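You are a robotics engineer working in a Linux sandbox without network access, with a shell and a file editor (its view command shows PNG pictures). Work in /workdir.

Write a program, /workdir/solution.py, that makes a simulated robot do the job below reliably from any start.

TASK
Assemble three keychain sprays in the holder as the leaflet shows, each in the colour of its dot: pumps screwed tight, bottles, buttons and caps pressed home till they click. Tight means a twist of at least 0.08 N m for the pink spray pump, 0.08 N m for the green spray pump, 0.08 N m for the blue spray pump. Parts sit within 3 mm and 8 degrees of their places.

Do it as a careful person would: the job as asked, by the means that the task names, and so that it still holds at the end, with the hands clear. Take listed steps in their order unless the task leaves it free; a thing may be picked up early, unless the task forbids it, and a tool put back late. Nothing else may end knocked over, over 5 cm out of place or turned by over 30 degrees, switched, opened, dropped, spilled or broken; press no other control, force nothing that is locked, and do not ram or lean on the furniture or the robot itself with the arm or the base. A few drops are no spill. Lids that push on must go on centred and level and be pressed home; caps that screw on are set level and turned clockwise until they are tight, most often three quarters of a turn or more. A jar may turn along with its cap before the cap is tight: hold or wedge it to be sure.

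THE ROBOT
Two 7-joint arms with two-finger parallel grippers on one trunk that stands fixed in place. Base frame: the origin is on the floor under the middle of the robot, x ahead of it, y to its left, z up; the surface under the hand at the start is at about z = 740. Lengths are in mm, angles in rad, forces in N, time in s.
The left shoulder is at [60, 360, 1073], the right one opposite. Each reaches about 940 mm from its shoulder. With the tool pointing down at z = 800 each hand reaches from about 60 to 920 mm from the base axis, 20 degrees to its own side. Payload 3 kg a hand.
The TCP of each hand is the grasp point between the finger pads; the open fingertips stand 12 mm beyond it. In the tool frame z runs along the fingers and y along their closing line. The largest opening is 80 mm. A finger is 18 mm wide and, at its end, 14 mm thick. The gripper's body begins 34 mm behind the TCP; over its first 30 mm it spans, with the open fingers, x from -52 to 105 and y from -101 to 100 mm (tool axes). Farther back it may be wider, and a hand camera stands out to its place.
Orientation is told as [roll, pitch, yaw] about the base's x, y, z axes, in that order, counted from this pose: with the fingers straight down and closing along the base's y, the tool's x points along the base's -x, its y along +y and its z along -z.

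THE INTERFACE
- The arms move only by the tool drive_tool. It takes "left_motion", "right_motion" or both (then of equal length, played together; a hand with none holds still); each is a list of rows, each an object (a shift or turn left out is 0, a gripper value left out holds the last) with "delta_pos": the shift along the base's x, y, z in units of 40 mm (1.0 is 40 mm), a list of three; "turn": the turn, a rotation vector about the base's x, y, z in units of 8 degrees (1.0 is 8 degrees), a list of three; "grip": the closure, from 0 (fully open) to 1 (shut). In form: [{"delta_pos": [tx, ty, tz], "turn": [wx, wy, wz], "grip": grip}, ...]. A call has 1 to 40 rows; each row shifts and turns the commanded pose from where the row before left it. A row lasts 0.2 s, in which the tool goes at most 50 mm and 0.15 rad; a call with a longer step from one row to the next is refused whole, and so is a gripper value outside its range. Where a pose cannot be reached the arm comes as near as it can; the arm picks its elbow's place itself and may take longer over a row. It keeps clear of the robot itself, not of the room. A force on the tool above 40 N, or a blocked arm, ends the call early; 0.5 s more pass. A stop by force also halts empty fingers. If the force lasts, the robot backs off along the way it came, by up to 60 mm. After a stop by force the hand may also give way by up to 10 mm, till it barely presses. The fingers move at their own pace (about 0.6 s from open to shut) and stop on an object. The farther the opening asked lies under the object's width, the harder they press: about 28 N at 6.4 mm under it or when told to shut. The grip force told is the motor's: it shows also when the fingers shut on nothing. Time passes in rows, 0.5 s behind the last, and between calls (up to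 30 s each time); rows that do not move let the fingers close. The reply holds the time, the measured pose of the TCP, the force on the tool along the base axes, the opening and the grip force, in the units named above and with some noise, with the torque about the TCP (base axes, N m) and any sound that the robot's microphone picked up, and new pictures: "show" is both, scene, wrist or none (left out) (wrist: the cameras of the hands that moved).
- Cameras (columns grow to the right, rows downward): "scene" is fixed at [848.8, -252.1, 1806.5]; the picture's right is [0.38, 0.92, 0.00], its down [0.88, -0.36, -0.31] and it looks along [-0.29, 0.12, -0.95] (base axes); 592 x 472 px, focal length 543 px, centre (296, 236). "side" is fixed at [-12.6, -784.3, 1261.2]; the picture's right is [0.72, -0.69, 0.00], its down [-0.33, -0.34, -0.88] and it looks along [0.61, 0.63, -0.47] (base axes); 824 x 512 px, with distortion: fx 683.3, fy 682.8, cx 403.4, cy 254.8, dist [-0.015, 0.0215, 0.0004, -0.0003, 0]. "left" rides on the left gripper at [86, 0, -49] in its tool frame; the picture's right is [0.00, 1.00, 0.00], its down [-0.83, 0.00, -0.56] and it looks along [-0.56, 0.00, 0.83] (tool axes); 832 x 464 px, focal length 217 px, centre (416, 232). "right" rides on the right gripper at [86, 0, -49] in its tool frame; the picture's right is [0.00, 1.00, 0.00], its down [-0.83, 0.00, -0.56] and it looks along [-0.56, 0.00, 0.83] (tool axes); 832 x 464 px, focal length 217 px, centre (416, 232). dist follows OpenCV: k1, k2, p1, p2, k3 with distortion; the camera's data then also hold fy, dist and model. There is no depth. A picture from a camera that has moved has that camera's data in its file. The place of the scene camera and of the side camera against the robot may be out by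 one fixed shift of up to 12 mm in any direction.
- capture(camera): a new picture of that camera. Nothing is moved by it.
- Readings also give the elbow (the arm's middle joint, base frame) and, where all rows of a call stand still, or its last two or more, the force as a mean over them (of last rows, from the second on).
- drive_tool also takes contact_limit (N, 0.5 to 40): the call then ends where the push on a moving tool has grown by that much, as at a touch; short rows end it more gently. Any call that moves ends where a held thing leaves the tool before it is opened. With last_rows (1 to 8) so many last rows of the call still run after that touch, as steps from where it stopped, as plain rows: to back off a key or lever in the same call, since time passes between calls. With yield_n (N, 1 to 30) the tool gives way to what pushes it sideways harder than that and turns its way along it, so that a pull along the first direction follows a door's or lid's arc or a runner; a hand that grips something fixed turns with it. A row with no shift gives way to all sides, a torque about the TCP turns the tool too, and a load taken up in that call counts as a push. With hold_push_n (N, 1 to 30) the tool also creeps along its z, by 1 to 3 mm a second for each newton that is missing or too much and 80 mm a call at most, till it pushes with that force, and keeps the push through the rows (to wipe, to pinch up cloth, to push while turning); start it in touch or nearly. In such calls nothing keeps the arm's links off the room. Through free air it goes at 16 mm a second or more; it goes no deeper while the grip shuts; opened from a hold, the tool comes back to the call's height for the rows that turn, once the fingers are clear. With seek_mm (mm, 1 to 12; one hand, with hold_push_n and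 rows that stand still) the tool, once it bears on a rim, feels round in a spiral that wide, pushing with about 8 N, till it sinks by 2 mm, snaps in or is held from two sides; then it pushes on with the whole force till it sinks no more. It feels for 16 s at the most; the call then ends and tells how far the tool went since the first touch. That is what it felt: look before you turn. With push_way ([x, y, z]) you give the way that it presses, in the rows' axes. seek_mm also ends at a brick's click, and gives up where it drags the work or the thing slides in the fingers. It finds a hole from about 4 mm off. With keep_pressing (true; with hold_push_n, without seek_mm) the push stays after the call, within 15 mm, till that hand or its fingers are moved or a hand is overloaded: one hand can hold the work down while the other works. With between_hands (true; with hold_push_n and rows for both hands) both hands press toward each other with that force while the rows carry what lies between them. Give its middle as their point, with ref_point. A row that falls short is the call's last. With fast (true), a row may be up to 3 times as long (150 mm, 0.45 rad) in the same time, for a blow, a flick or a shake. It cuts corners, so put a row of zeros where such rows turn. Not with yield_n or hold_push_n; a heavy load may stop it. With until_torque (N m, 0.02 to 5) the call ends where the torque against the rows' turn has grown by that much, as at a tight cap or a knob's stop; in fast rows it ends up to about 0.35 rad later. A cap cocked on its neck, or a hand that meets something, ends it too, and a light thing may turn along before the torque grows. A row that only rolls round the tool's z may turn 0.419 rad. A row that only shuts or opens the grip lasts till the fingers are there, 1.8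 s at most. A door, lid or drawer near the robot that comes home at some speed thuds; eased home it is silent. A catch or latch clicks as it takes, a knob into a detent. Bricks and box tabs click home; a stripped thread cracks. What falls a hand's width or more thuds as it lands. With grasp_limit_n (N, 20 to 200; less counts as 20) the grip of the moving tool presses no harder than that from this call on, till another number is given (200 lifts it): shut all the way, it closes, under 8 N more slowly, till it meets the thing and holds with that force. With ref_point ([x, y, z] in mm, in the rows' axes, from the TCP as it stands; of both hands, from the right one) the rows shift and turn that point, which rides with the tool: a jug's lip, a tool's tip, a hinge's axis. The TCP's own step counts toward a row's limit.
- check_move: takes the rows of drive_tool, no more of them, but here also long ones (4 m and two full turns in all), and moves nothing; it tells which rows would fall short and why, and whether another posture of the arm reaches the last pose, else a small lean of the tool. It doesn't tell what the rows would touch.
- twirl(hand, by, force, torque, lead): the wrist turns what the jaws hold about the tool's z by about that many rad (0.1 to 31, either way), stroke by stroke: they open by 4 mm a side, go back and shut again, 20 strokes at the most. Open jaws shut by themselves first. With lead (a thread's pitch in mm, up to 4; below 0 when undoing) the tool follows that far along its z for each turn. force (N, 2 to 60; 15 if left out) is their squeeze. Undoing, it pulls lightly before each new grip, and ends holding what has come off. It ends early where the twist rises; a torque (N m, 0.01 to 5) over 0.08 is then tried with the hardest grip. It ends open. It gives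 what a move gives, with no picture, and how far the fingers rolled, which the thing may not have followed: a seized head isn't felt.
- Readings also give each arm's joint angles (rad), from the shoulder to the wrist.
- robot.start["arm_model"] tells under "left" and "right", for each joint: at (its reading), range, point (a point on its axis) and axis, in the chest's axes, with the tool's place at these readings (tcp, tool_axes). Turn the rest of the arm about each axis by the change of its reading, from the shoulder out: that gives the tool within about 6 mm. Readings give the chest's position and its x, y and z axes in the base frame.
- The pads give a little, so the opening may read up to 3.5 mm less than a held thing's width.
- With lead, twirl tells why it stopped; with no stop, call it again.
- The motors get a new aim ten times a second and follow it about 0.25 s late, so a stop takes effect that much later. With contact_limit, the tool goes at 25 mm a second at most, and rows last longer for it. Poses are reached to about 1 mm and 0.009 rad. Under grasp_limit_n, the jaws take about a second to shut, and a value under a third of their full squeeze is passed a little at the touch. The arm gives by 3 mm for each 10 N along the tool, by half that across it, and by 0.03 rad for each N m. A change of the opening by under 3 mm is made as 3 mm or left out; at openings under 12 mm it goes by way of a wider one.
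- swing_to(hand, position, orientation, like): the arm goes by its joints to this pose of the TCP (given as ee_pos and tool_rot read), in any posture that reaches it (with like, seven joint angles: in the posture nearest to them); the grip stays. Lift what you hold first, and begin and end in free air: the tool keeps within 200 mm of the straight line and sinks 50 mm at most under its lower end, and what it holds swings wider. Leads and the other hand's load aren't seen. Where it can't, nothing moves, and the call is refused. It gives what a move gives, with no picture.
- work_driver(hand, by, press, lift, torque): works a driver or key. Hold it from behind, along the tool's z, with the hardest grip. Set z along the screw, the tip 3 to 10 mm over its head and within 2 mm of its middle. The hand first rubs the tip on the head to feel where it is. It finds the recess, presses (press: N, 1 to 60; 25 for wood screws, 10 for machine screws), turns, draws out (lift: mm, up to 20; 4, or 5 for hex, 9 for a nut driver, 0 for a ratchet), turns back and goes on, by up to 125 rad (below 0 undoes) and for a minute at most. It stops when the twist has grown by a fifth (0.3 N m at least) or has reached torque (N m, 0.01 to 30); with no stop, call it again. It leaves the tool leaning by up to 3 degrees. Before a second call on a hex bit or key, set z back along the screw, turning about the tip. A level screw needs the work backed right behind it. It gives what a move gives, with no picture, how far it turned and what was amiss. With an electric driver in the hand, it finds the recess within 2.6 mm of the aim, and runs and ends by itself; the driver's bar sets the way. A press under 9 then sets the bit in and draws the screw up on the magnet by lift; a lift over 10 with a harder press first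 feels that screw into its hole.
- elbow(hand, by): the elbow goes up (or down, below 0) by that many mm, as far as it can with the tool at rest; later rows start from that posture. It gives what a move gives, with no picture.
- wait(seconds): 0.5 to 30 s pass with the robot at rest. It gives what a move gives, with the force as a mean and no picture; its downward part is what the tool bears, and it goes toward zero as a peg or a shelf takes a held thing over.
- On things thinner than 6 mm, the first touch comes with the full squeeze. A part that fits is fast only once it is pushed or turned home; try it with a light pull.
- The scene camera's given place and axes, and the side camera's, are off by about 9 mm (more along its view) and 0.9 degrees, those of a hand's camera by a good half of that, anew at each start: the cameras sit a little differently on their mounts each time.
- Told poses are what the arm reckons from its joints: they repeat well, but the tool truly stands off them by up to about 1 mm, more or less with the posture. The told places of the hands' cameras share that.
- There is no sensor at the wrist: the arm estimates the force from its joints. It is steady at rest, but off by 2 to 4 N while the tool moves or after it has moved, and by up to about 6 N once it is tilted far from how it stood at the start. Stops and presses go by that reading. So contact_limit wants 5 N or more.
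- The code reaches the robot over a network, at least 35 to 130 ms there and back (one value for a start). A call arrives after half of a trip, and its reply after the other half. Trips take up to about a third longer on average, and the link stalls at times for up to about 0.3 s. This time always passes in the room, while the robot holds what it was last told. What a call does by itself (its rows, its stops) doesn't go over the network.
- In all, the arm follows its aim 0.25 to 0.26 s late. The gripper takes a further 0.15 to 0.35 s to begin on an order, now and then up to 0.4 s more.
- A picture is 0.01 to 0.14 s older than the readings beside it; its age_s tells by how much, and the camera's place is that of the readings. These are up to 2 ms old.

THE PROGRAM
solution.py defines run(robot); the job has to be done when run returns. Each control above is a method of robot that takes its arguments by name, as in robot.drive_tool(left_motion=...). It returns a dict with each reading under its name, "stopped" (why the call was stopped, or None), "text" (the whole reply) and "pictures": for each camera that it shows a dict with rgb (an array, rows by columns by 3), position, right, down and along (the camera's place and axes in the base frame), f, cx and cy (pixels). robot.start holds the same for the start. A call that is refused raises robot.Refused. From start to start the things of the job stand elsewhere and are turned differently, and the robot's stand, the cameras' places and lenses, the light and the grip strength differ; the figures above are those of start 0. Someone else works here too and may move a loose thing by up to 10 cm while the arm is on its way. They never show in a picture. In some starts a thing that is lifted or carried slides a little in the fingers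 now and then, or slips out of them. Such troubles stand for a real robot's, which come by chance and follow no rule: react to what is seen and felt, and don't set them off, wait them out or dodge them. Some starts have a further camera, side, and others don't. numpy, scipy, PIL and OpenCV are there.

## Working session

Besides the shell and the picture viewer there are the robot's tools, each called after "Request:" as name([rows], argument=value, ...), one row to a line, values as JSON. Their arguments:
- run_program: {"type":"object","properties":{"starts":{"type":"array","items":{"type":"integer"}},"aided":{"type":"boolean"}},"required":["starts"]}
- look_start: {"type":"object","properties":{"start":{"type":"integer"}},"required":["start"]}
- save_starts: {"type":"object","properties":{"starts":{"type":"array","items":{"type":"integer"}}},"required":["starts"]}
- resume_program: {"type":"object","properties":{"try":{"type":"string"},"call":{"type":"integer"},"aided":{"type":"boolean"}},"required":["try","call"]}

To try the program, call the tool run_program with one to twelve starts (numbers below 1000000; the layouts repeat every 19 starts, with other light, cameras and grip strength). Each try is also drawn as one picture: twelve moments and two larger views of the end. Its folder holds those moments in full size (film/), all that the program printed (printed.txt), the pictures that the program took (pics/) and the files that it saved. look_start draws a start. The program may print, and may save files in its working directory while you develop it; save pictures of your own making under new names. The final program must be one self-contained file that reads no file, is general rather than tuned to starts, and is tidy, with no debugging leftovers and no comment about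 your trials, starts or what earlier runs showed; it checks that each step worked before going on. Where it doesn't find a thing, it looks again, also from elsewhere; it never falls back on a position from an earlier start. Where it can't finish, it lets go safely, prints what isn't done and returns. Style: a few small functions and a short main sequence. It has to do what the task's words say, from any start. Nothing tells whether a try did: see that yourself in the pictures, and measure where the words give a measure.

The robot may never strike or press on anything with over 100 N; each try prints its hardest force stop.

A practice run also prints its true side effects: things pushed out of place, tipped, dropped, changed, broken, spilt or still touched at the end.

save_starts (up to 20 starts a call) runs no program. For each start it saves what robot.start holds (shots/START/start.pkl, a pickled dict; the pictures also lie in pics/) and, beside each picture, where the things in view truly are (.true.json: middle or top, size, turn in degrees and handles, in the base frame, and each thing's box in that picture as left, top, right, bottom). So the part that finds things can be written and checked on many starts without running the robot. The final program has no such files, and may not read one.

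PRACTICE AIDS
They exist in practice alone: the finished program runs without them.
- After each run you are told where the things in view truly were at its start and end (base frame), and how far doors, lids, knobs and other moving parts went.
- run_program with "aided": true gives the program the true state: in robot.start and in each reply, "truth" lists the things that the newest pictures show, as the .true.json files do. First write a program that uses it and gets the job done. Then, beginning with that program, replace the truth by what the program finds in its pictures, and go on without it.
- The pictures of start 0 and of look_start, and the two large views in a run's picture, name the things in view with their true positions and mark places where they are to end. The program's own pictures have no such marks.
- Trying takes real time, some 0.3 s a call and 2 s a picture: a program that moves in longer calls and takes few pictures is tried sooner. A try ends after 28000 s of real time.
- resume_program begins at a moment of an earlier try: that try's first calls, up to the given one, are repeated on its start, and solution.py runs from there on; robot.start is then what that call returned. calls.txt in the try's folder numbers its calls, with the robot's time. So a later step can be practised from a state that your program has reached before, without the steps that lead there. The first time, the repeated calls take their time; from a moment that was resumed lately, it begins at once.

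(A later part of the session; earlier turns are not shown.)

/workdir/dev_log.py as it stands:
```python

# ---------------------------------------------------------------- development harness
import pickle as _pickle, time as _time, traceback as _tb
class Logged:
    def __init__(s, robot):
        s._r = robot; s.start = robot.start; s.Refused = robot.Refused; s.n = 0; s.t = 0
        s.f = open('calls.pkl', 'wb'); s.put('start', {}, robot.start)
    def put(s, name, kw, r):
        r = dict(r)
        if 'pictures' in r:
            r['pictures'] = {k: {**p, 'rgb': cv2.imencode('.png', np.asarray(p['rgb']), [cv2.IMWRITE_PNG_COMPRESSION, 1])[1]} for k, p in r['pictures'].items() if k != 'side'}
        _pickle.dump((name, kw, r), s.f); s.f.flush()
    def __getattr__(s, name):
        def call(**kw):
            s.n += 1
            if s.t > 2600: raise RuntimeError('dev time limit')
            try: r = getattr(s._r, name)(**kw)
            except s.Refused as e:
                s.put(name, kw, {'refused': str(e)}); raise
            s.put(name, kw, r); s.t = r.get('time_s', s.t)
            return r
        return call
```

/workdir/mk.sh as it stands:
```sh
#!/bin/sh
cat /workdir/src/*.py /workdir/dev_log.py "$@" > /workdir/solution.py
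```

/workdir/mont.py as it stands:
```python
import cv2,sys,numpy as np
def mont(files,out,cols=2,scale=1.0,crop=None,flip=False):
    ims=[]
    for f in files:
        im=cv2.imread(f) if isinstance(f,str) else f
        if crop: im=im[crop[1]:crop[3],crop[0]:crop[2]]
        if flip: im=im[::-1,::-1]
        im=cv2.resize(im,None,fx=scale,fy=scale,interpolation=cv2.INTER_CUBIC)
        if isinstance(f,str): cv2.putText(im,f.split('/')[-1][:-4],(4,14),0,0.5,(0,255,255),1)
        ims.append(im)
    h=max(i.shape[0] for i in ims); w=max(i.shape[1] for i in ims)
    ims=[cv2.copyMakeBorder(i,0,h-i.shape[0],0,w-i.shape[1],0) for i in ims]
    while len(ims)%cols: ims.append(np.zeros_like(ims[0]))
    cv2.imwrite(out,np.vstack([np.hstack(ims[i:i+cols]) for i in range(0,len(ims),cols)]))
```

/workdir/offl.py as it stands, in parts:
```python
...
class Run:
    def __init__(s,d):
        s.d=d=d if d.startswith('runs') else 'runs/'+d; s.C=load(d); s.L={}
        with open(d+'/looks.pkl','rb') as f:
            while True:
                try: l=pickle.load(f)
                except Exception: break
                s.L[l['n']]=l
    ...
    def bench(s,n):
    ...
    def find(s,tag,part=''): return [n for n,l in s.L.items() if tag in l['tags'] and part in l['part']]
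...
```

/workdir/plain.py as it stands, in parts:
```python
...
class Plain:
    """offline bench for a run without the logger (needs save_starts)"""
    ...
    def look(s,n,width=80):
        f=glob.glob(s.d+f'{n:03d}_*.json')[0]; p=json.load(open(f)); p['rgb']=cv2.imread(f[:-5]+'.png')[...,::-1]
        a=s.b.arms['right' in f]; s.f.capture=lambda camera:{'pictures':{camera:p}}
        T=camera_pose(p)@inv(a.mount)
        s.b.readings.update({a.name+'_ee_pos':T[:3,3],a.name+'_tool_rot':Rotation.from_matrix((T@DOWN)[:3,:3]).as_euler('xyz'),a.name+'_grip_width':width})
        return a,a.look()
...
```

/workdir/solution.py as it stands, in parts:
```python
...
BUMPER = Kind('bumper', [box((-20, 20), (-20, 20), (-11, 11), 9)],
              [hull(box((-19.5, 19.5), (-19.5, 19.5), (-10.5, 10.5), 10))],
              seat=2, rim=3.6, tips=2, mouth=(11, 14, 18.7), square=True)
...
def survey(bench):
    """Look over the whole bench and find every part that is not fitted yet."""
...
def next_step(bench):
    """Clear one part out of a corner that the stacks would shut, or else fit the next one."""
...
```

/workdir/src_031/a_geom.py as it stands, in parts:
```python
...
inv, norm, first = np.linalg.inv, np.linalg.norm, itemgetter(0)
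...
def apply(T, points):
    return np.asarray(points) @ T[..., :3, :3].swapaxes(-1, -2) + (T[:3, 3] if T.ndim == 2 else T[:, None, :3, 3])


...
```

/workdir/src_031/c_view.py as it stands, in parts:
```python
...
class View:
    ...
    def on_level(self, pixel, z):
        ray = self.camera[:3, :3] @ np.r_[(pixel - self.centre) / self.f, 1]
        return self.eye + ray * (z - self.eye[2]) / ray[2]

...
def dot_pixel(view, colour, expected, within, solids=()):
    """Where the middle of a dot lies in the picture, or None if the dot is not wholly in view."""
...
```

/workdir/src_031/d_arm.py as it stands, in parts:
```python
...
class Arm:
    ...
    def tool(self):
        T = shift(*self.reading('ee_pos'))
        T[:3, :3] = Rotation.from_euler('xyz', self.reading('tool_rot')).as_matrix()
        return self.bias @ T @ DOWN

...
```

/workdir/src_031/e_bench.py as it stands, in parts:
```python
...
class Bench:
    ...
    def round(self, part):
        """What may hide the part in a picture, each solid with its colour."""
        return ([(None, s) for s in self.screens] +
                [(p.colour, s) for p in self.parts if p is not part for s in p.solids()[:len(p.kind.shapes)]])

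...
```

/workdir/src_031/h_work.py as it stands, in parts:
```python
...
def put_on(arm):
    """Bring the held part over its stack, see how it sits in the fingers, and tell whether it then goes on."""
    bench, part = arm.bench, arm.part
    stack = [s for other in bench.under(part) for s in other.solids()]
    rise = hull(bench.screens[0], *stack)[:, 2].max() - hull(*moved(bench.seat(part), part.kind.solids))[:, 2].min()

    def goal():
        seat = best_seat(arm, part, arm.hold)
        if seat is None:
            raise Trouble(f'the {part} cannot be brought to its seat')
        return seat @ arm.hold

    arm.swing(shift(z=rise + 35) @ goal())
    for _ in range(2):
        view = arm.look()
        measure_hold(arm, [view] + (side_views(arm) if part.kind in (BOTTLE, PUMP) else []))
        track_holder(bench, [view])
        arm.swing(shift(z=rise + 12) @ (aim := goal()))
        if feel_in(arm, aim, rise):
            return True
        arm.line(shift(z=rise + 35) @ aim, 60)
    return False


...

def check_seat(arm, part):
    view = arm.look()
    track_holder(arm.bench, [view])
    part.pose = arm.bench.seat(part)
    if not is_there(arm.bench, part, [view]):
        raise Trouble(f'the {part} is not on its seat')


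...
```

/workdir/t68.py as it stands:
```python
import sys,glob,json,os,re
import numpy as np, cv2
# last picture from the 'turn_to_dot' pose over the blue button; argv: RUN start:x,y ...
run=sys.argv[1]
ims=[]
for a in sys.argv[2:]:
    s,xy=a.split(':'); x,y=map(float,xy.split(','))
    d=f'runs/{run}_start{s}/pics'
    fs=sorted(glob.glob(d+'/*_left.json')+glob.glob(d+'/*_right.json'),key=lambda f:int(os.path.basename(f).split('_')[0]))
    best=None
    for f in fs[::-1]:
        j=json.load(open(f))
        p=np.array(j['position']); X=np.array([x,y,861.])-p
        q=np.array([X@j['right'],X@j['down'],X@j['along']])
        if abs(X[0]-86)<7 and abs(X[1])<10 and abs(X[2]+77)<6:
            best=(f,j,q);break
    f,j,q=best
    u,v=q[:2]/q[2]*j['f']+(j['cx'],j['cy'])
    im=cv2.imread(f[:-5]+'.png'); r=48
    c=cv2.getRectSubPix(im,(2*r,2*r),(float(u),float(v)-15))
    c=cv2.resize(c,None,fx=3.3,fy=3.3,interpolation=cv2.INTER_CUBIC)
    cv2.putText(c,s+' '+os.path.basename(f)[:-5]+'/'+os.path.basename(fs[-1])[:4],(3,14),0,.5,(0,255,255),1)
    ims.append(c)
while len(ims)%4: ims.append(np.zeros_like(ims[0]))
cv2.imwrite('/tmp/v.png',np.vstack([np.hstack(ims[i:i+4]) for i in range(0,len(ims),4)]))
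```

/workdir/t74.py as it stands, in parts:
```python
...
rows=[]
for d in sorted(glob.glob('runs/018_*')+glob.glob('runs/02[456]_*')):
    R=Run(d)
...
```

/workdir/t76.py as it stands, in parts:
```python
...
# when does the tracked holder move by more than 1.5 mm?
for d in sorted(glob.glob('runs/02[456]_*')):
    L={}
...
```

View /tmp/caps.png

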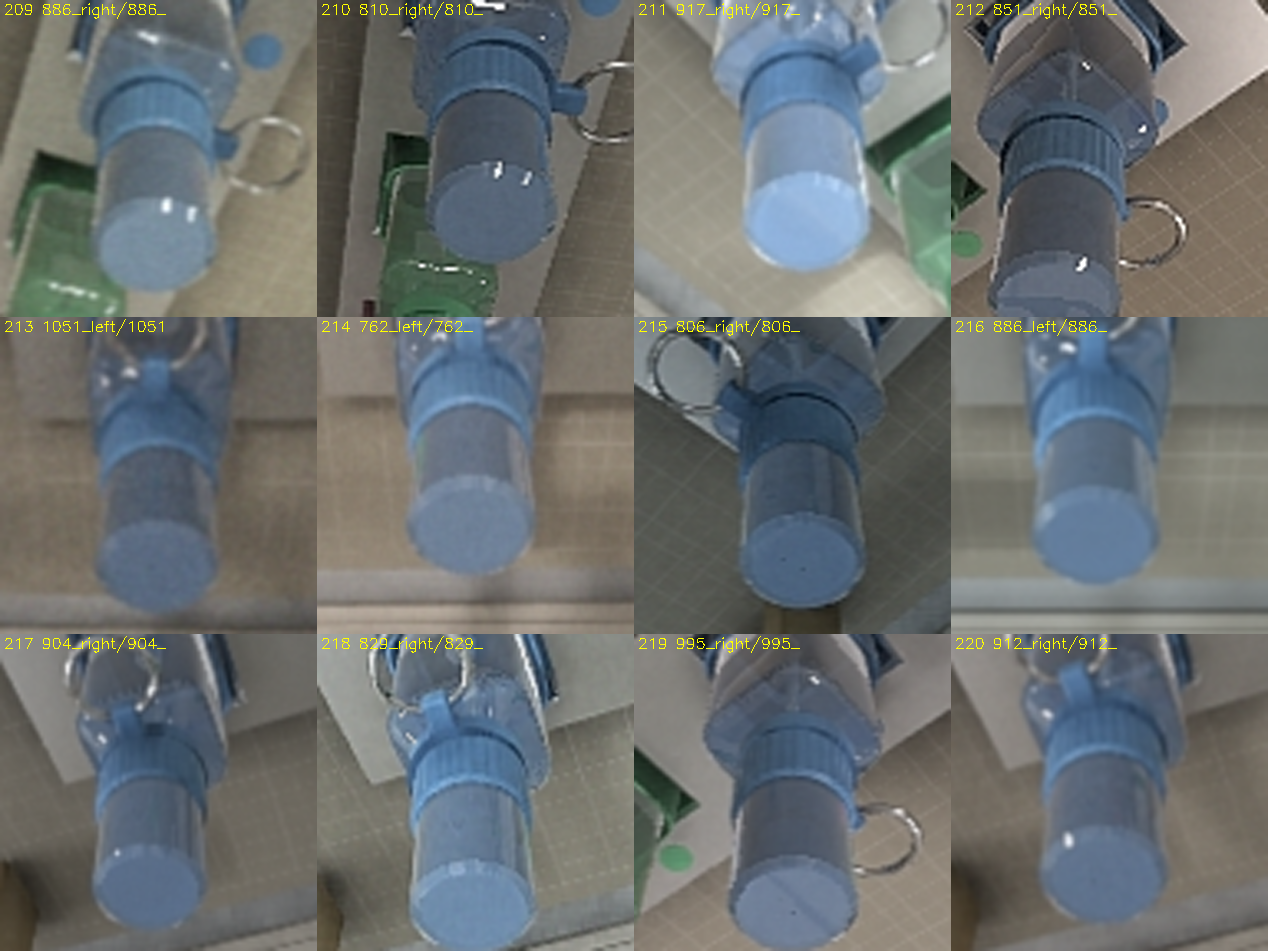

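View /tmp/buttons.png

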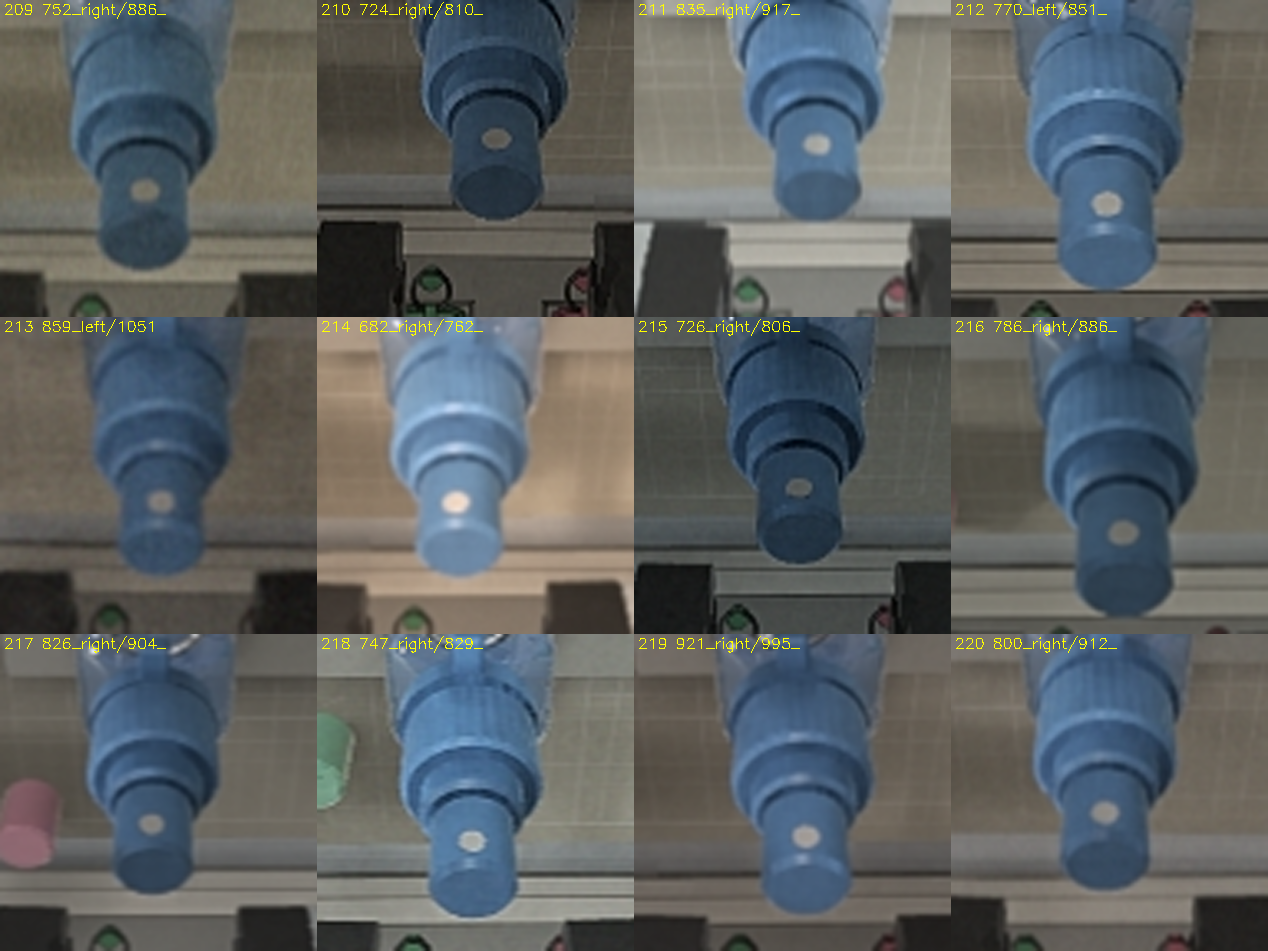

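```bash
cd /workdir; export OMP_NUM_THREADS=1 OPENBLAS_NUM_THREADS=1; python t68.py 032 213:533,105; cp /tmp/v.png /tmp/g.png; cat plain.py pl.py pv.py; cat src/c_view.py; head -5 runs/032_start213/calls.txt
```

```text
from offl import *
import os
class Plain:
    """offline bench for a run without the logger (needs save_starts)"""
    def __init__(s,run):
        s.d='runs/'+run+'/pics/'; st=pickle.load(open(f'shots/{run.split("start")[1]}/start.pkl','rb'))
        s.f=Fake(st); s.b=b=Bench(s.f); find_holder(b)
        s.ns=sorted(int(os.path.basename(f).split('_')[0]) for f in glob.glob(s.d+'*.json') if not os.path.basename(f).startswith('000'))
        V={'left':[],'right':[]}
        for n in s.ns:
            a,v=s.look(n,80)
            if a.name=='left' and V['right']: break
            V[a.name].append(v)
            if len(V['right'])==6: break
        measure_holder(b,[V['left'],V['right']]); s.first=V['left']+V['right']; b.P={str(p):p for p in b.parts}
    def look(s,n,width=80):
        f=glob.glob(s.d+f'{n:03d}_*.json')[0]; p=json.load(open(f)); p['rgb']=cv2.imread(f[:-5]+'.png')[...,::-1]
        a=s.b.arms['right' in f]; s.f.capture=lambda camera:{'pictures':{camera:p}}
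        T=camera_pose(p)@inv(a.mount)
        s.b.readings.update({a.name+'_ee_pos':T[:3,3],a.name+'_tool_rot':Rotation.from_matrix((T@DOWN)[:3,:3]).as_euler('xyz'),a.name+'_grip_width':width})
        return a,a.look()
    def fitted(s,kinds):
        for p in s.b.parts:
            if p.kind in kinds: p.pose,p.fitted=s.b.seat(p),True
import sys,glob,json,os
import numpy as np
d='runs/'+sys.argv[1]; a,b=int(sys.argv[2]),int(sys.argv[3])
fs=sorted(glob.glob(d+'/pics/*.json'),key=lambda f:int(os.path.basename(f).split('_')[0]))
for f in fs:
    n=int(os.path.basename(f).split('_')[0])
    if a<=n<=b:
        j=json.load(open(f)); print(os.path.basename(f)[:-5],j['position'],np.round(j['along'],2))
import sys,glob,json,os
import numpy as np, cv2
# crops round a point: RUN_start x,y,z radius n1 n2 ...
d='runs/'+sys.argv[1]+'/pics/'; P=np.array(list(map(float,sys.argv[2].split(',')))); r=int(sys.argv[3])
ims=[]
for n in sys.argv[4:]:
    f=glob.glob(d+f'{int(n):03d}_*.json')[0]; j=json.load(open(f))
    X=P-np.array(j['position']); q=np.array([X@j['right'],X@j['down'],X@j['along']])
    u,v=q[:2]/q[2]*j['f']+(j['cx'],j['cy'])
    c=cv2.getRectSubPix(cv2.imread(f[:-5]+'.png'),(2*r,2*r),(float(u),float(v)))
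    c=cv2.resize(c,(400,400),interpolation=cv2.INTER_CUBIC)
    cv2.putText(c,os.path.basename(f)[:-5],(3,14),0,.5,(0,255,255),1); ims.append(c)
while len(ims)%3: ims.append(np.zeros_like(ims[0]))
cv2.imwrite('/tmp/v.png',np.vstack([np.hstack(ims[i:i+3]) for i in range(0,len(ims),3)]))

# ------------------------------------------------------------------ pictures

# For each colour: its way in the plane of log(red/green), log(blue/green), and how far out it begins.
HUES = {'pink': ((0.97, 0.24), 0.18), 'green': ((-0.88, -0.47), 0.15), 'blue': ((-0.65, 0.76), 0.135)}
# For each colour: weights of red, green and blue that give nothing on the mat and the table.
TINTS = {'pink': (1, -1.45, 0.45), 'green': (-1, 1.45, -0.45), 'blue': (-1, 0, 1)}


def camera_pose(picture):
    T = shift(*picture['position'])
    T[:3, :3] = Rotation.from_matrix(np.c_[picture['right'], picture['down'], picture['along']]).as_matrix()
    return T


class View:
    """A picture with its camera's pose, its colours labelled, and the hand that shows in it."""

    def __init__(self, picture, white=None):
        self.rgb, self.f = np.ascontiguousarray(picture['rgb']), picture['f']
        self.centre = np.array([picture['cx'], picture['cy']]) - 0.5
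        self.camera = self.told = camera_pose(picture)
        self.tool, self.hand = None, []
        logs = np.log(cv2.GaussianBlur(self.rgb.astype(np.float32), (0, 0), 0.7) + 4)
        chroma = logs[..., ::2] - logs[..., 1:2]
        if white is None:
            white = np.median(chroma[::4, ::4][logs[::4, ::4, 1] >= np.median(logs[::4, ::4, 1])], axis=0)
        self.white, self.gain = white, np.exp([-white[0], 0, -white[1]])
        chroma -= white
        self.labels = np.full(chroma.shape[:2], -1, np.int8)
        for colour, ((a, b), least) in HUES.items():
            out, aside = chroma @ np.float32([a, b]), chroma @ np.float32([-b, a])
            self.labels[(out > least) & (np.abs(aside) < 0.45 * out + 0.03)] = COLOURS.index(colour)
        self.labels[[0, -1]] = self.labels[:, [0, -1]] = -1

    @property
    def eye(self):
        return self.camera[:3, 3]

    def project(self, points, camera=None):
        q = apply(inv(self.camera if camera is None else camera), points)
        return q[..., :2] / np.maximum(q[..., 2:], 1) * self.f + self.centre

    def on_level(self, pixel, z):
        ray = self.camera[:3, :3] @ np.r_[(pixel - self.centre) / self.f, 1]
        return self.eye + ray * (z - self.eye[2]) / ray[2]

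    def inside(self, pixels, margin=3):
        return ((pixels > margin) & (pixels < np.array(self.rgb.shape[1::-1]) - 1 - margin)).all(-1)

    def sees(self, points, solids=()):
        return self.inside(self.project(points)) & ~in_the_way(points, self.eye, self.hand + list(solids)).any(0)

    def labels_at(self, pixels):
        at = np.int_(np.clip(pixels + 0.5, 0, np.array(self.labels.shape[::-1]) - 1))
        return self.labels[at[..., 1], at[..., 0]]

    def richness(self, points, colour):
        """How strongly the colour shows at an array of points."""
        logs = np.log(self.sample(self.project(points)) + 2)
        return (logs[..., ::2] - logs[..., 1:2]) @ HUES[colour][0]

    def sample(self, pixels):
        """The balanced colours at an array of pixels."""
        flat = np.float32(pixels).reshape(-1, *pixels.shape[-2:])
        return cv2.remap(self.rgb, flat, None, cv2.INTER_LINEAR).reshape(*pixels.shape[:-1], 3) * self.gain


def dot_spots(view, colour):
    """The middles of the dot-sized patches of a colour, taken to lie at the holder's height."""
    _, _, stats, centres = cv2.connectedComponentsWithStats(np.uint8(view.labels == COLOURS.index(colour)))
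    spots = []
    for area, pixel in zip(stats[1:, 4], centres[1:]):
        place, right, down = [view.on_level(pixel + d, HOLDER_TOP) for d in ((0, 0), (1, 0), (0, 1))]
        size = np.sqrt(area * norm(np.cross(right - place, down - place)) * 4 / np.pi)
        if area > 5 and 0.6 < size / DOT_SIZE < 1.45 and norm(place[:2]) < 1000:
            spots.append(place)
    return spots


def dot_row(view):
    """The holder's pose and its colours from right to left, if the view shows its three dots."""
    rows = []
    for row in product(*[dot_spots(view, colour) for colour in COLOURS]):
        a, b, c = sorted(row, key=lambda place: place[1])
        error = max(abs(norm(a - c) / 2 - DOT_PITCH) / 3, norm((a + c) / 2 - b))
        if error < 2.5 and angle(c - a, (0, 1, 0)) < 20:
            order = [COLOURS[i] for i in np.argsort(np.array(row)[:, 1])]
            rows.append((error, pose(b, (0, 0, heading(c - a) - 90)) @ shift(x=DOT_TO_POCKET), order))
    return min(rows, key=first)[1:] if rows else None


def dot_pixel(view, colour, expected, within, solids=()):
    """Where the middle of a dot lies in the picture, or None if the dot is not wholly in view."""
    place = min(dot_spots(view, colour), key=lambda spot: norm(spot - expected), default=None)
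    if place is None or norm(place - expected) > within:
        return None
    offsets = np.stack(np.meshgrid(*[np.arange(-11, 11.5, 0.5)] * 2, [0]), -1)[:, :, 0]
    out = norm(offsets, axis=-1)
    for _ in range(2):
        tint = view.sample(view.project(place + offsets)) @ TINTS[colour]
        inner, outer = np.median(tint[out < 3.5]), np.median(tint[out > 8.5])
        weight = np.clip(((tint - outer) / max(inner - outer, 1) - 0.2) / 0.6, 0, 1) * (out < 9.5) + 1e-9
        place = place + np.tensordot(weight, offsets) / weight.sum()
    size = np.sqrt(weight.sum() / np.pi)
    if abs(size / DOT_SIZE - 1) < 0.15 and view.sees(place + 0.7 * offsets[::11, ::11].reshape(-1, 3), solids).all():
        return view.project(place)


def shape_middle(pixels):
    moments = cv2.moments(cv2.convexHull(np.float32(pixels)))
    return np.array([moments['m10'], moments['m01']]) / moments['m00']


def pad_pixel(views, pad):
    """Where the middle of a black finger pad lies in the pictures."""
    u, v = np.int_(views[0].project(apply(views[0].tool, pad.pose[:3, 3])))
    grey = np.median([view.rgb[v - 50:v + 50, u - 45:u + 45].mean(-1) for view in views], axis=0)
    black = np.median(grey[45:55, 40:50])
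    patches, _ = ndimage.label(ndimage.binary_opening(grey < black + 0.25 * (np.median(grey) - black), iterations=2))
    rows, columns = np.nonzero(patches == np.median(patches[45:55, 40:50]))
    return np.array([columns.mean() + u - 45, rows.mean() + v - 50])


def calibrate(views, holder, dots):
    """How a hand camera sits on its mount and where its arm finds the holder, from the dots and the open pads."""
    def unpack(x):
        return pose(x[:3], x[3:6]), holder @ pose(x[6:9], (0, 0, x[9]))

    def errors(x):
        fix, found = unpack(x)
        misses = [view.project(apply(found, dots[colour]), view.told @ fix) - pixel for view, colour, pixel in seen]
        for pad, pixel in pads:
            outline = views[0].project(apply(views[0].tool, corners(pad)), views[0].told @ fix)
            misses.append(shape_middle(outline) - pixel)
        return np.r_[np.ravel(misses), x * (0.03, 0.03, 0.02, 0.3, 0.3, 0.3, 0, 0, 0.2, 0)]

    x, pads = np.zeros(10), []
    for within in (35, 6):
        seen = [(view, colour, dot_pixel(view, colour, apply(unpack(x)[1], dots[colour]), within))
                for view in views for colour in COLOURS]
        seen = [entry for entry in seen if entry[2] is not None]
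        if len(seen) < 7:
            return None
        result = least_squares(lambda dx: errors(x + dx - 1), np.ones(10), loss='soft_l1', f_scale=0.3, diff_step=0.01)
        x = x + result.x - 1
        for view in views:
            view.camera = view.told @ unpack(x)[0]
        pads = [(pad, pad_pixel(views, pad)) for pad in OPEN_PADS]
    return unpack(x)


1 2.6 s swing_to
2 4.3 s swing_to
3 5.5 s swing_to
4 5.5 s capture
5 8.0 s swing_to
```

View /tmp/g.png

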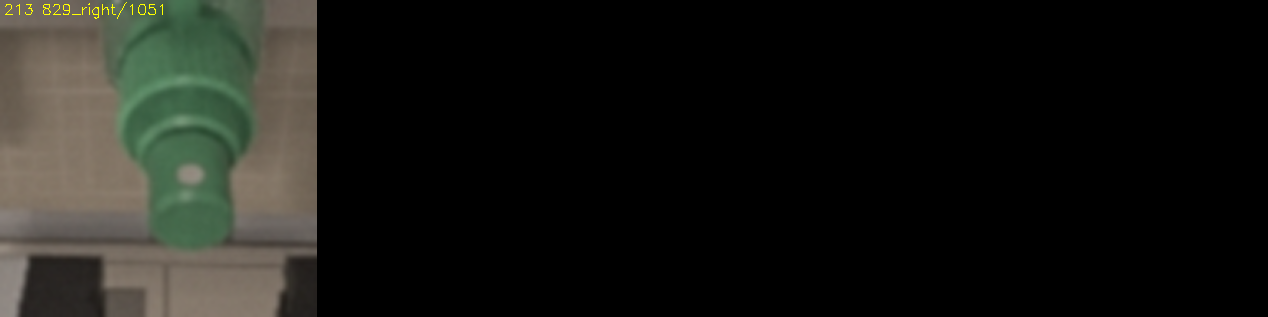

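Request:
save_starts(starts=[213,216])

```text
shots/213: start.pkl, pics/000_scene.true.json, pics/000_right.true.json, pics/000_left.true.json, pics/000_side.true.json
shots/216: start.pkl, pics/000_scene.true.json, pics/000_right.true.json, pics/000_left.true.json, pics/000_side.true.json
```

```bash
cd /workdir; export OMP_NUM_THREADS=1 OPENBLAS_NUM_THREADS=1; cat > t81.py <<'E'
from plain import *
P=Plain(sys.argv[1]); b=P.b; H=b.holder; print(H[:3,3],b.dots)
for n in P.ns:
    if not int(sys.argv[2])<=n<=int(sys.argv[3]): continue
    a,v=P.look(n); out=[]
    for c,(x,y,_) in b.dots.items():
        d=apply(H,(x,y,0)); px=dot_pixel(v,c,d,14)
        if px is not None: out.append(f'{c[0]} {(v.on_level(px,d[2])-d)[:2].round(1)}')
    if len(out)>0: print(n,a.name[0],v.tool[:3,3].round(),*out)
E
sleep 5; ls shots/213 && python t81.py 032_start213 0 600
```

```text
pics
start.pkl
[541.27 106.33 766.83] {'blue': (-33, -80, 0), 'green': (-33, 0, 0), 'pink': (-33, 80, 0)}
5 l [458. 383. 947.] b [0.1 0.3] g [ 0.2 -0.1] p [ 0.3 -0.3]
7 l [478. 113. 948.] b [-0.2 -0.1] g [-0.2 -0.2] p [0.  0.1]
9 l [539.  73. 948.] b [ 0.3 -0.1] g [0.3 0.1] p [0.2 0.2]
15 l [615. 365. 948.] b [-0.  -0.3] g [ 0.  -0.2] p [-0.2  0.1]
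17 l [648. 458. 948.] b [0.1 0.6]
19 l [507. 225. 948.] b [-0.6  0.2] g [-0.6 -0. ] p [-0.6 -0.2]
23 r [ 457. -155.  946.] b [-0.3  0. ] g [-0.1  0.1] p [0.1 0.2]
26 r [477. 113. 947.] b [-0.   0.1] g [ 0. -0.] p [ 0.2 -0.3]
28 r [537. 157. 946.] b [-0.2  0.1] g [-0.1  0.3] p [-0.  -0.1]
34 r [ 616. -135.  946.] b [0.  0.2] g [0. 0.] p [ 0.2 -0.1]
36 r [ 649. -230.  947.] g [0.  1.3] p [-0.3  2.3]
38 r [507.   2. 947.] b [-0.  -0.4] g [ 0.1 -0.3] p [ 0.2 -0.1]
47 l [638. 294. 819.] b [-0.1  0.1] g [-0.3  0.3] p [-0.3  0.1]
51 l [640. 304. 812.] p [-0.   0.3]
69 l [621. 229. 820.] b [-0.2  0.4] g [-0.6  0.1] p [-0.7  0. ]
77 l [618. 222. 812.] p [ 0.1 -0.4]
99 r [638. -31. 801.] b [ 0.2 -2.2]
105 r [640. -29. 800.] g [ 3.7 -0.9]
112 r [652. -21. 807.] b [ 0.1 -1.3]
139 l [594.  82. 800.] b [-0.9 -1. ] g [-0.9 -1.1]
142 l [594.  84. 800.] b [-0.8  0.1] g [-0.8  0.2] p [-0.9  0.2]
166 l [462. 512. 817.] p [ 0.3 -1.1]
208 r [ 428. -239.  819.] b [-1.6 -1. ]
211 r [ 428. -239.  818.] b [-0.2 -0.9] g [-0.1 -0. ] p [0.  0.7]
214 r [ 430. -238.  818.] b [-0.1 -1.3]
223 r [542. 186. 827.] g [ 0.9 -0. ] p [ 0.9 -0.8]
232 r [542. 183. 834.] g [ 1.1 -0.5] p [ 0.9 -1.1]
241 l [628. 375. 819.] g [0.2 0.3]
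245 l [629. 373. 818.] b [ 0.2 -0.2] g [ 0.  -0.2]
252 l [541. 107. 826.] g [-1.3 -0.3] p [-1.5 -0.2]
262 l [527. 109. 830.] b [-8.1 -1.7] g [-9.7 -2.2] p [-11.3  -2.3]
265 l [530. 347. 821.] b [-7.6 -3.6] g [-9.5 -3.6] p [-11.   -3.7]
273 l [527. 349. 819.] b [-7.1 -1.7] g [-9.1 -1.9] p [-10.6  -1.9]
277 l [527. 349. 817.] b [-7.8 -2.7] p [-10.9  -2.9]
284 l [533.  27. 826.] b [-8.3 -2.2] g [-10.   -2.2]
290 l [532.  26. 832.] b [-8.5 -2.6] g [-10.   -2.4]
294 l [407. 393. 819.] b [-7.3 -1.4]
302 l [370. 419. 813.] p [-9.7 -2. ]
317 l [460.   0. 867.] b [-8.4 -4. ]
318 r [461. -69. 932.] b [-7.8 -1.9]
330 r [530. 185. 868.] b [-7.7 -1.2] g [-9.1 -1.8] p [-10.5  -2.4]
334 l [454. 337. 872.] g [-8.4 -4.6] p [-9.9 -4.2]
343 r [531. 185. 814.] b [-8.2 -0.6] g [-9.5 -1.5] p [-10.9  -2.4]
345 r [531. 184. 854.] b [-7.7 -1.3] g [-9.  -1.9] p [-10.4  -2.5]
349 l [406. 505. 821.] p [-9.2 -3.5]
352 l [405. 507. 820.] b [-7. -6.] p [-9.7 -4.3]
367 l [460.   1. 867.] b [-8.8 -3.8]
368 r [461. -70. 932.] b [-8.  -1.8]
379 r [533. 104. 866.] b [-6.6 -2.4] g [-8.2 -2.8]
397 r [534. 105. 811.] b [-5.7 -2.4] g [-7.6 -3.4]
399 r [534. 104. 848.] b [-6.3 -2.2] g [-7.8 -2.7] p [-9.5 -2.8]
409 l [408. 163. 822.] b [-8.1 -1.4] g [-9.5 -1.4] p [-11.1  -1.4]
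426 l [460.   1. 867.] b [-8.5 -4.1]
427 r [462. -69. 932.] b [-7.7 -1.8]
438 r [535.  25. 866.] b [-6.6 -2.7]
451 r [535.  24. 812.] b [-6.7 -3.5]
453 r [534.  24. 855.] b [-6.7 -3.1] g [-8.3 -3.3] p [-10.4  -3. ]
457 l [455. 451. 815.] p [-9.8 -3.1]
460 l [454. 452. 815.] b [-7.1 -4.2] g [-8.7 -3.5] p [-10.   -3.3]
471 l [531. 185. 889.] b [-7.2 -2.8] g [-8.7 -2.9] p [-10.2  -2.9]
478 l [530. 185. 887.] b [-7.2 -2.8] g [-8.8 -3. ] p [-10.1  -2.9]
481 l [531. 184. 859.] b [-7.2 -3.3] g [-8.6 -3.3] p [-10.1  -3.2]
485 l [455. 311. 815.] g [-8.4 -2.7] p [-9.5 -3. ]
488 l [454. 312. 815.] b [-7.7 -3. ] g [-9.3 -2.6] p [-10.8  -2.4]
492 l [455. 311. 816.] g [-8.3 -3.3] p [-9.4 -3.4]
500 l [532. 105. 890.] b [-7.3 -2.9] g [-8.8 -2.8] p [-10.3  -2.5]
507 l [532. 105. 887.] b [-7.5 -2.9] g [-8.9 -2.8] p [-10.4  -2.4]
510 l [532. 105. 859.] b [-7.1 -3.1] g [-8.6 -2.8] p [-10.1  -2.3]
515 l [454. 381. 815.] p [-9.8 -3.2]
518 l [453. 382. 815.] b [-7.7 -3.6] g [-9.  -3.3] p [-10.6  -2.8]
522 l [455. 381. 815.] p [-9.8 -2.6]
530 l [535.  26. 890.] b [-7.5 -2.7] g [-8.9 -2.6] p [-10.5  -1.9]
537 l [535.  25. 884.] b [-7.3 -2.7] g [-8.9 -2.4] p [-10.4  -1.8]
540 l [534.  25. 858.] b [-7.3 -2.8] g [-8.8 -2.5] p [-10.3  -1.9]
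567 r [462.  -0. 866.] b [-7.2 -2.6] g [-8.2 -2.9] p [-9.1 -1.2]
568 l [461.  92. 934.] b [-6.7 -4.4] g [-7.9 -3.8] p [-9.3 -3.3]
579 l [530. 185. 958.] b [-7.2 -2.5] g [-8.8 -2.6] p [-10.2  -2.5]
599 l [531. 184. 859.] b [-7.2 -3.1] g [-8.7 -3.1] p [-10.  -3.]
```

```bash
cd /workdir; sed -n 205,225p runs/032_start213/calls.txt; python pl.py 032_start213 240 266; cat > t_stop.py <<'E'
# practice only: stop once the bumpers are in
def assemble(bench):
    survey(bench)
    while not all(p.fitted for p in bench.parts if p.kind is BUMPER): next_step(bench)
    raise RuntimeError('bumpers done')
E
./mk.sh t_full.py t_stop.py
echo; grep -h -E 'lower +[a-z]+ bumper' runs/0[123]*/events.txt | sed 's/  */ /g' | awk '{for(i=1;i<=NF;i++) if($i=="over") print int($(i+1)+10.5)-10}' | sort -n | uniq -c
```

```text
205 342.6 s swing_to
206 342.6 s capture
207 344.0 s drive_tool
208 345.9 s swing_to
209 345.9 s capture
210 346.7 s drive_tool
211 349.5 s drive_tool
212 351.1 s drive_tool
213 352.1 s drive_tool
214 355.8 s drive_tool
215 358.1 s swing_to
216 358.2 s capture
217 359.9 s swing_to
218 361.3 s drive_tool
219 362.8 s drive_tool
220 364.5 s drive_tool
221 382.1 s drive_tool
222 383.7 s drive_tool
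223 384.8 s drive_tool
224 384.9 s capture
225 387.4 s swing_to
241_left [694.2, 430.3, 867.0] [-0.43 -0.36 -0.83]
245_left [627.0, 460.3, 865.9] [ 0.01 -0.56 -0.83]
252_left [540.7, 193.4, 874.8] [ 0.   -0.56 -0.83]
262_left [525.4, 194.8, 879.9] [ 0.02 -0.55 -0.84]
265_left [515.1, 433.0, 869.4] [ 0.1  -0.56 -0.82]

      5 -1
    120 0
     29 1
     12 2
      9 3
      6 4
      9 5
     61 6
     88 7
     42 8
     16 9
     16 10
      6 11
      6 12
      9 13
```

Request:
run_program(starts=[213], aided=true)

```text
start 213: the program ran to its end; ended at 343 s after 206 calls; force stops 0; side effects: none; picture: runs/034_start213/film.png
truly, at the start (base frame, mm): pink bottle bumper middle [464.0, 511.0, 758.0], turned -178.0 degrees; pink key ring collar middle [443.0, 451.0, 762.0], turned 180.0 degrees; green bottle bumper middle [630.0, 373.0, 759.0], turned -89.0 degrees; green key ring collar middle [443.0, 311.0, 762.0], turned -180.0 degrees; blue bottle bumper middle [640.0, 293.0, 759.0], turned -100.0 degrees; blue key ring collar middle [443.0, 381.0, 762.0], turned 180.0 degrees; pink mini bottle middle [358.0, 404.0, 761.0], turned -180.0 degrees; pink spray pump middle [634.0, -297.0, 760.0], turned 74.0 degrees; pink spray button middle [376.0, 31.0, 754.0], turned -47.0 degrees; pink dust cap middle [468.0, -321.0, 751.0], turned -10.0 degrees; green mini bottle middle [403.0, 497.0, 765.0], turned -39.0 degrees; green spray pump middle [428.0, -127.0, 760.0], turned 154.0 degrees; green spray button middle [639.0, -31.0, 754.0], turned 52.0 degrees; green dust cap middle [528.0, -129.0, 760.0], turned -40.0 degrees; blue mini bottle middle [617.0, 220.0, 765.0], turned -116.0 degrees; blue spray pump middle [465.0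, -2.0, 764.0], turned 161.0 degrees
truly, at the end (base frame, mm): pink bottle bumper middle [541.0, 186.0, 769.0], turned 179.0 degrees; pink key ring collar middle [443.0, 451.0, 762.0], turned -180.0 degrees; green bottle bumper middle [540.0, 106.0, 769.0], turned -90.0 degrees; green key ring collar middle [443.0, 311.0, 762.0], turned -180.0 degrees; blue bottle bumper middle [540.0, 26.0, 769.0], turned -89.0 degrees; blue key ring collar middle [443.0, 381.0, 762.0], turned -180.0 degrees; pink mini bottle middle [358.0, 404.0, 761.0], turned -180.0 degrees; pink spray pump middle [636.0, -293.0, 759.0], turned 68.0 degrees; pink spray button middle [376.0, 31.0, 754.0], turned -47.0 degrees; pink dust cap middle [468.0, -321.0, 751.0], turned -10.0 degrees; green mini bottle middle [403.0, 497.0, 765.0], turned 49.0 degrees; green spray pump middle [426.0, -126.0, 760.0], turned 156.0 degrees; green spray button middle [503.0, -208.0, 754.0], turned 52.0 degrees; green dust cap middle [528.0, -129.0, 760.0], turned -40.0 degrees; blue mini bottle middle [416.0, 166.0, 765.0], turned 30.0 degrees; blue spray pump middle [464.0, -4.0, 764.0], turned -147.0 degrees
Traceback (most recent call last):
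  File "solution.py", line 1880, in run
    try: _run(_G['r'])
         ~~~~^^^^^^^^^
  File "solution.py", line 1783, in run
    attempt(bench, assemble, bench)
    ~~~~~~~^^^^^^^^^^^^^^^^^^^^^^^^
  File "solution.py", line 1767, in attempt
    step(*arguments)
    ~~~~^^^^^^^^^^^^
  File "solution.py", line 1889, in assemble
    raise RuntimeError('bumpers done')
RuntimeError: bumpers done

calls 206 t 342.9
```

```bash
cd /workdir; export OMP_NUM_THREADS=1 OPENBLAS_NUM_THREADS=1; cat > t82.py <<'E'
from offl import *
import os
rows=[]
for d in sorted(glob.glob('runs/018_*')+glob.glob('runs/02[456]_*')+glob.glob('runs/03[04]_*')):
    if not os.path.exists(d+'/looks.pkl'): continue
    R=Run(d); ns=sorted(R.L)
    for n in R.find('put_on'):
        l=R.L[n]
        if 'side_views' in l['tags']: continue
        nxt=[m for m in ns if m>n and ('check_seat' in R.L[m]['tags'])]
        if not nxt: continue
        m=nxt[0]; m2=[k for k in ns if k>m][:1]
        if not m2: continue
        n2=[k for k in ns if k>n][0]
        H0,H1=l['holder'],R.L[m2[0]]['holder']
        y=l['dots'][l['part'].split()[0]][1]
        mv=(apply(H1,(0,y,0))-apply(H0,(0,y,0)))[:2]
        seeks=[]; h=l['arm']; first_over=None
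        for k in range(n+1,m):
            name,kw,r=R.C[k]
            if 'seek_mm' in kw and 'refused' not in r:
                p=R.C[k-1][2]
                seeks.append((round(r['time_s']-p['time_s'],1),(np.array(r[h+'_ee_pos'])-p[h+'_ee_pos']).round(1).tolist(),(r['stopped'] or '')[-60:]))
        rows.append((d[5:],n,l['part'],mv.round(1).tolist(),seeks,m-n))
pickle.dump(rows,open('/tmp/rows.pkl','wb'))
from collections import Counter
for kind in ('bumper','bottle','collar','pump','button','cap'):
    rs=[r for r in rows if kind in r[2]]; mv=np.array([norm(r[3]) for r in rs]); print(kind,len(rs),'seek',sum(bool(r[4]) for r in rs),'move>1.5',(mv>1.5).sum(),'>3',(mv>3).sum())
    print(Counter(s[2][-45:] for r in rs for s in r[4]))
for r in rows:
    if norm(r[3])>2: print(r)
E
python t82.py | cut -c1-400
```

```text
bumper 171 seek 55 move>1.5 21 >3 8
Counter({'s; the commanded pose is now the measured one': 50, '': 5})
bottle 167 seek 10 move>1.5 3 >3 2
Counter({'s; the commanded pose is now the measured one': 8, '': 2, '); the commanded pose is now the measured one': 1})
collar 169 seek 4 move>1.5 1 >3 0
Counter({'': 4, 's; the commanded pose is now the measured one': 1})
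pump 158 seek 0 move>1.5 0 >3 0
Counter()
button 158 seek 4 move>1.5 0 >3 0
Counter({'': 4})
cap 100 seek 1 move>1.5 0 >3 0
Counter({'s; the commanded pose is now the measured one': 1})
('018_start101', 149, 'green bumper', [-9.4, 2.4], [(17.7, [-7.8, 2.7, -6.3], '')], 8)
('024_start114', 156, 'pink bumper', [-6.9, 0.8], [(17.2, [-7.2, 1.4, -5.6], '')], 8)
('024_start115', 151, 'pink bumper', [-6.8, 0.8], [(14.8, [-8.6, 1.9, -5.3], '')], 8)
('024_start118', 202, 'green bumper', [2.1, -0.7], [(4.3, [-1.1, 0.3, -6.2], 'd from two sides; the commanded pose is now the measured one')], 8)
('024_start129', 245, 'pink bottle', [-0.4, 3.1], [], 14)
('024_start130', 149, 'pink bumper', [-3.8, 0.1], [(6.3, [-3.4, 0.0, -5.7], 'd from two sides; the commanded pose is now the measured one')], 8)
('024_start130', 177, 'green bumper', [-4.9, 4.1], [(17.4, [-4.9, 5.3, -5.8], '')], 8)
('024_start131', 259, 'pink bumper', [3.2, 0.0], [(3.1, [0.2, 0.4, -6.9], 'd from two sides; the commanded pose is now the measured one')], 8)
('024_start150', 179, 'pink bumper', [3.2, 0.4], [(2.9, [-0.5, 0.6, -6.6], 'd from two sides; the commanded pose is now the measured one')], 8)
('025_start136', 122, 'pink bumper', [-1.5, -2.2], [], 6)
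('025_start136', 144, 'green bumper', [1.5, 1.5], [], 7)
('025_start136', 168, 'blue bumper', [-2.5, 0.3], [], 7)
('025_start136', 208, 'pink bottle', [2.6, 0.5], [], 14)
('025_start140', 413, 'blue bottle', [-3.6, -1.7], [(18.0, [-2.8, -1.1, -15.0], '')], 16)
('025_start140', 447, 'pink collar', [2.2, -0.7], [], 6)
('025_start149', 198, 'blue bumper', [-2.0, -1.3], [(4.4, [-1.3, 0.1, -6.7], 'd from two sides; the commanded pose is now the measured one')], 8)
('026_start146', 102, 'pink bumper', [2.8, -2.3], [(5.8, [0.4, 0.4, -7.5], 'd from two sides; the commanded pose is now the measured one')], 8)
('026_start147', 175, 'blue bumper', [-2.0, -0.7], [(2.4, [-1.1, 0.6, -6.4], 'd from two sides; the commanded pose is now the measured one')], 8)
('026_start169', 142, 'pink bumper', [2.0, 1.1], [], 7)
```

```bash
cd /workdir; ls runs/032_start213/ runs/032_start213/film; python -c "
import cv2
im=cv2.imread('runs/032_start213/film.png'); print(im.shape); c=im[600:]; cv2.imwrite('/tmp/v.png',cv2.resize(c,None,fx=1.5,fy=1.5,interpolation=cv2.INTER_CUBIC))"; cat shots/213/pics/000_scene.true.json | head -c 1500
```

```text
runs/032_start213/:
calls.txt
film
film.png
pics
printed.txt
solution.py

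runs/032_start213/film:
00_0s.png
01_60s.png
02_108s.png
03_156s.png
04_245s.png
05_382s.png
06_586s.png
07_760s.png
08_944s.png
09_1146s.png
10_1421s.png
11_1681s.png
(1000, 1280, 3)
```

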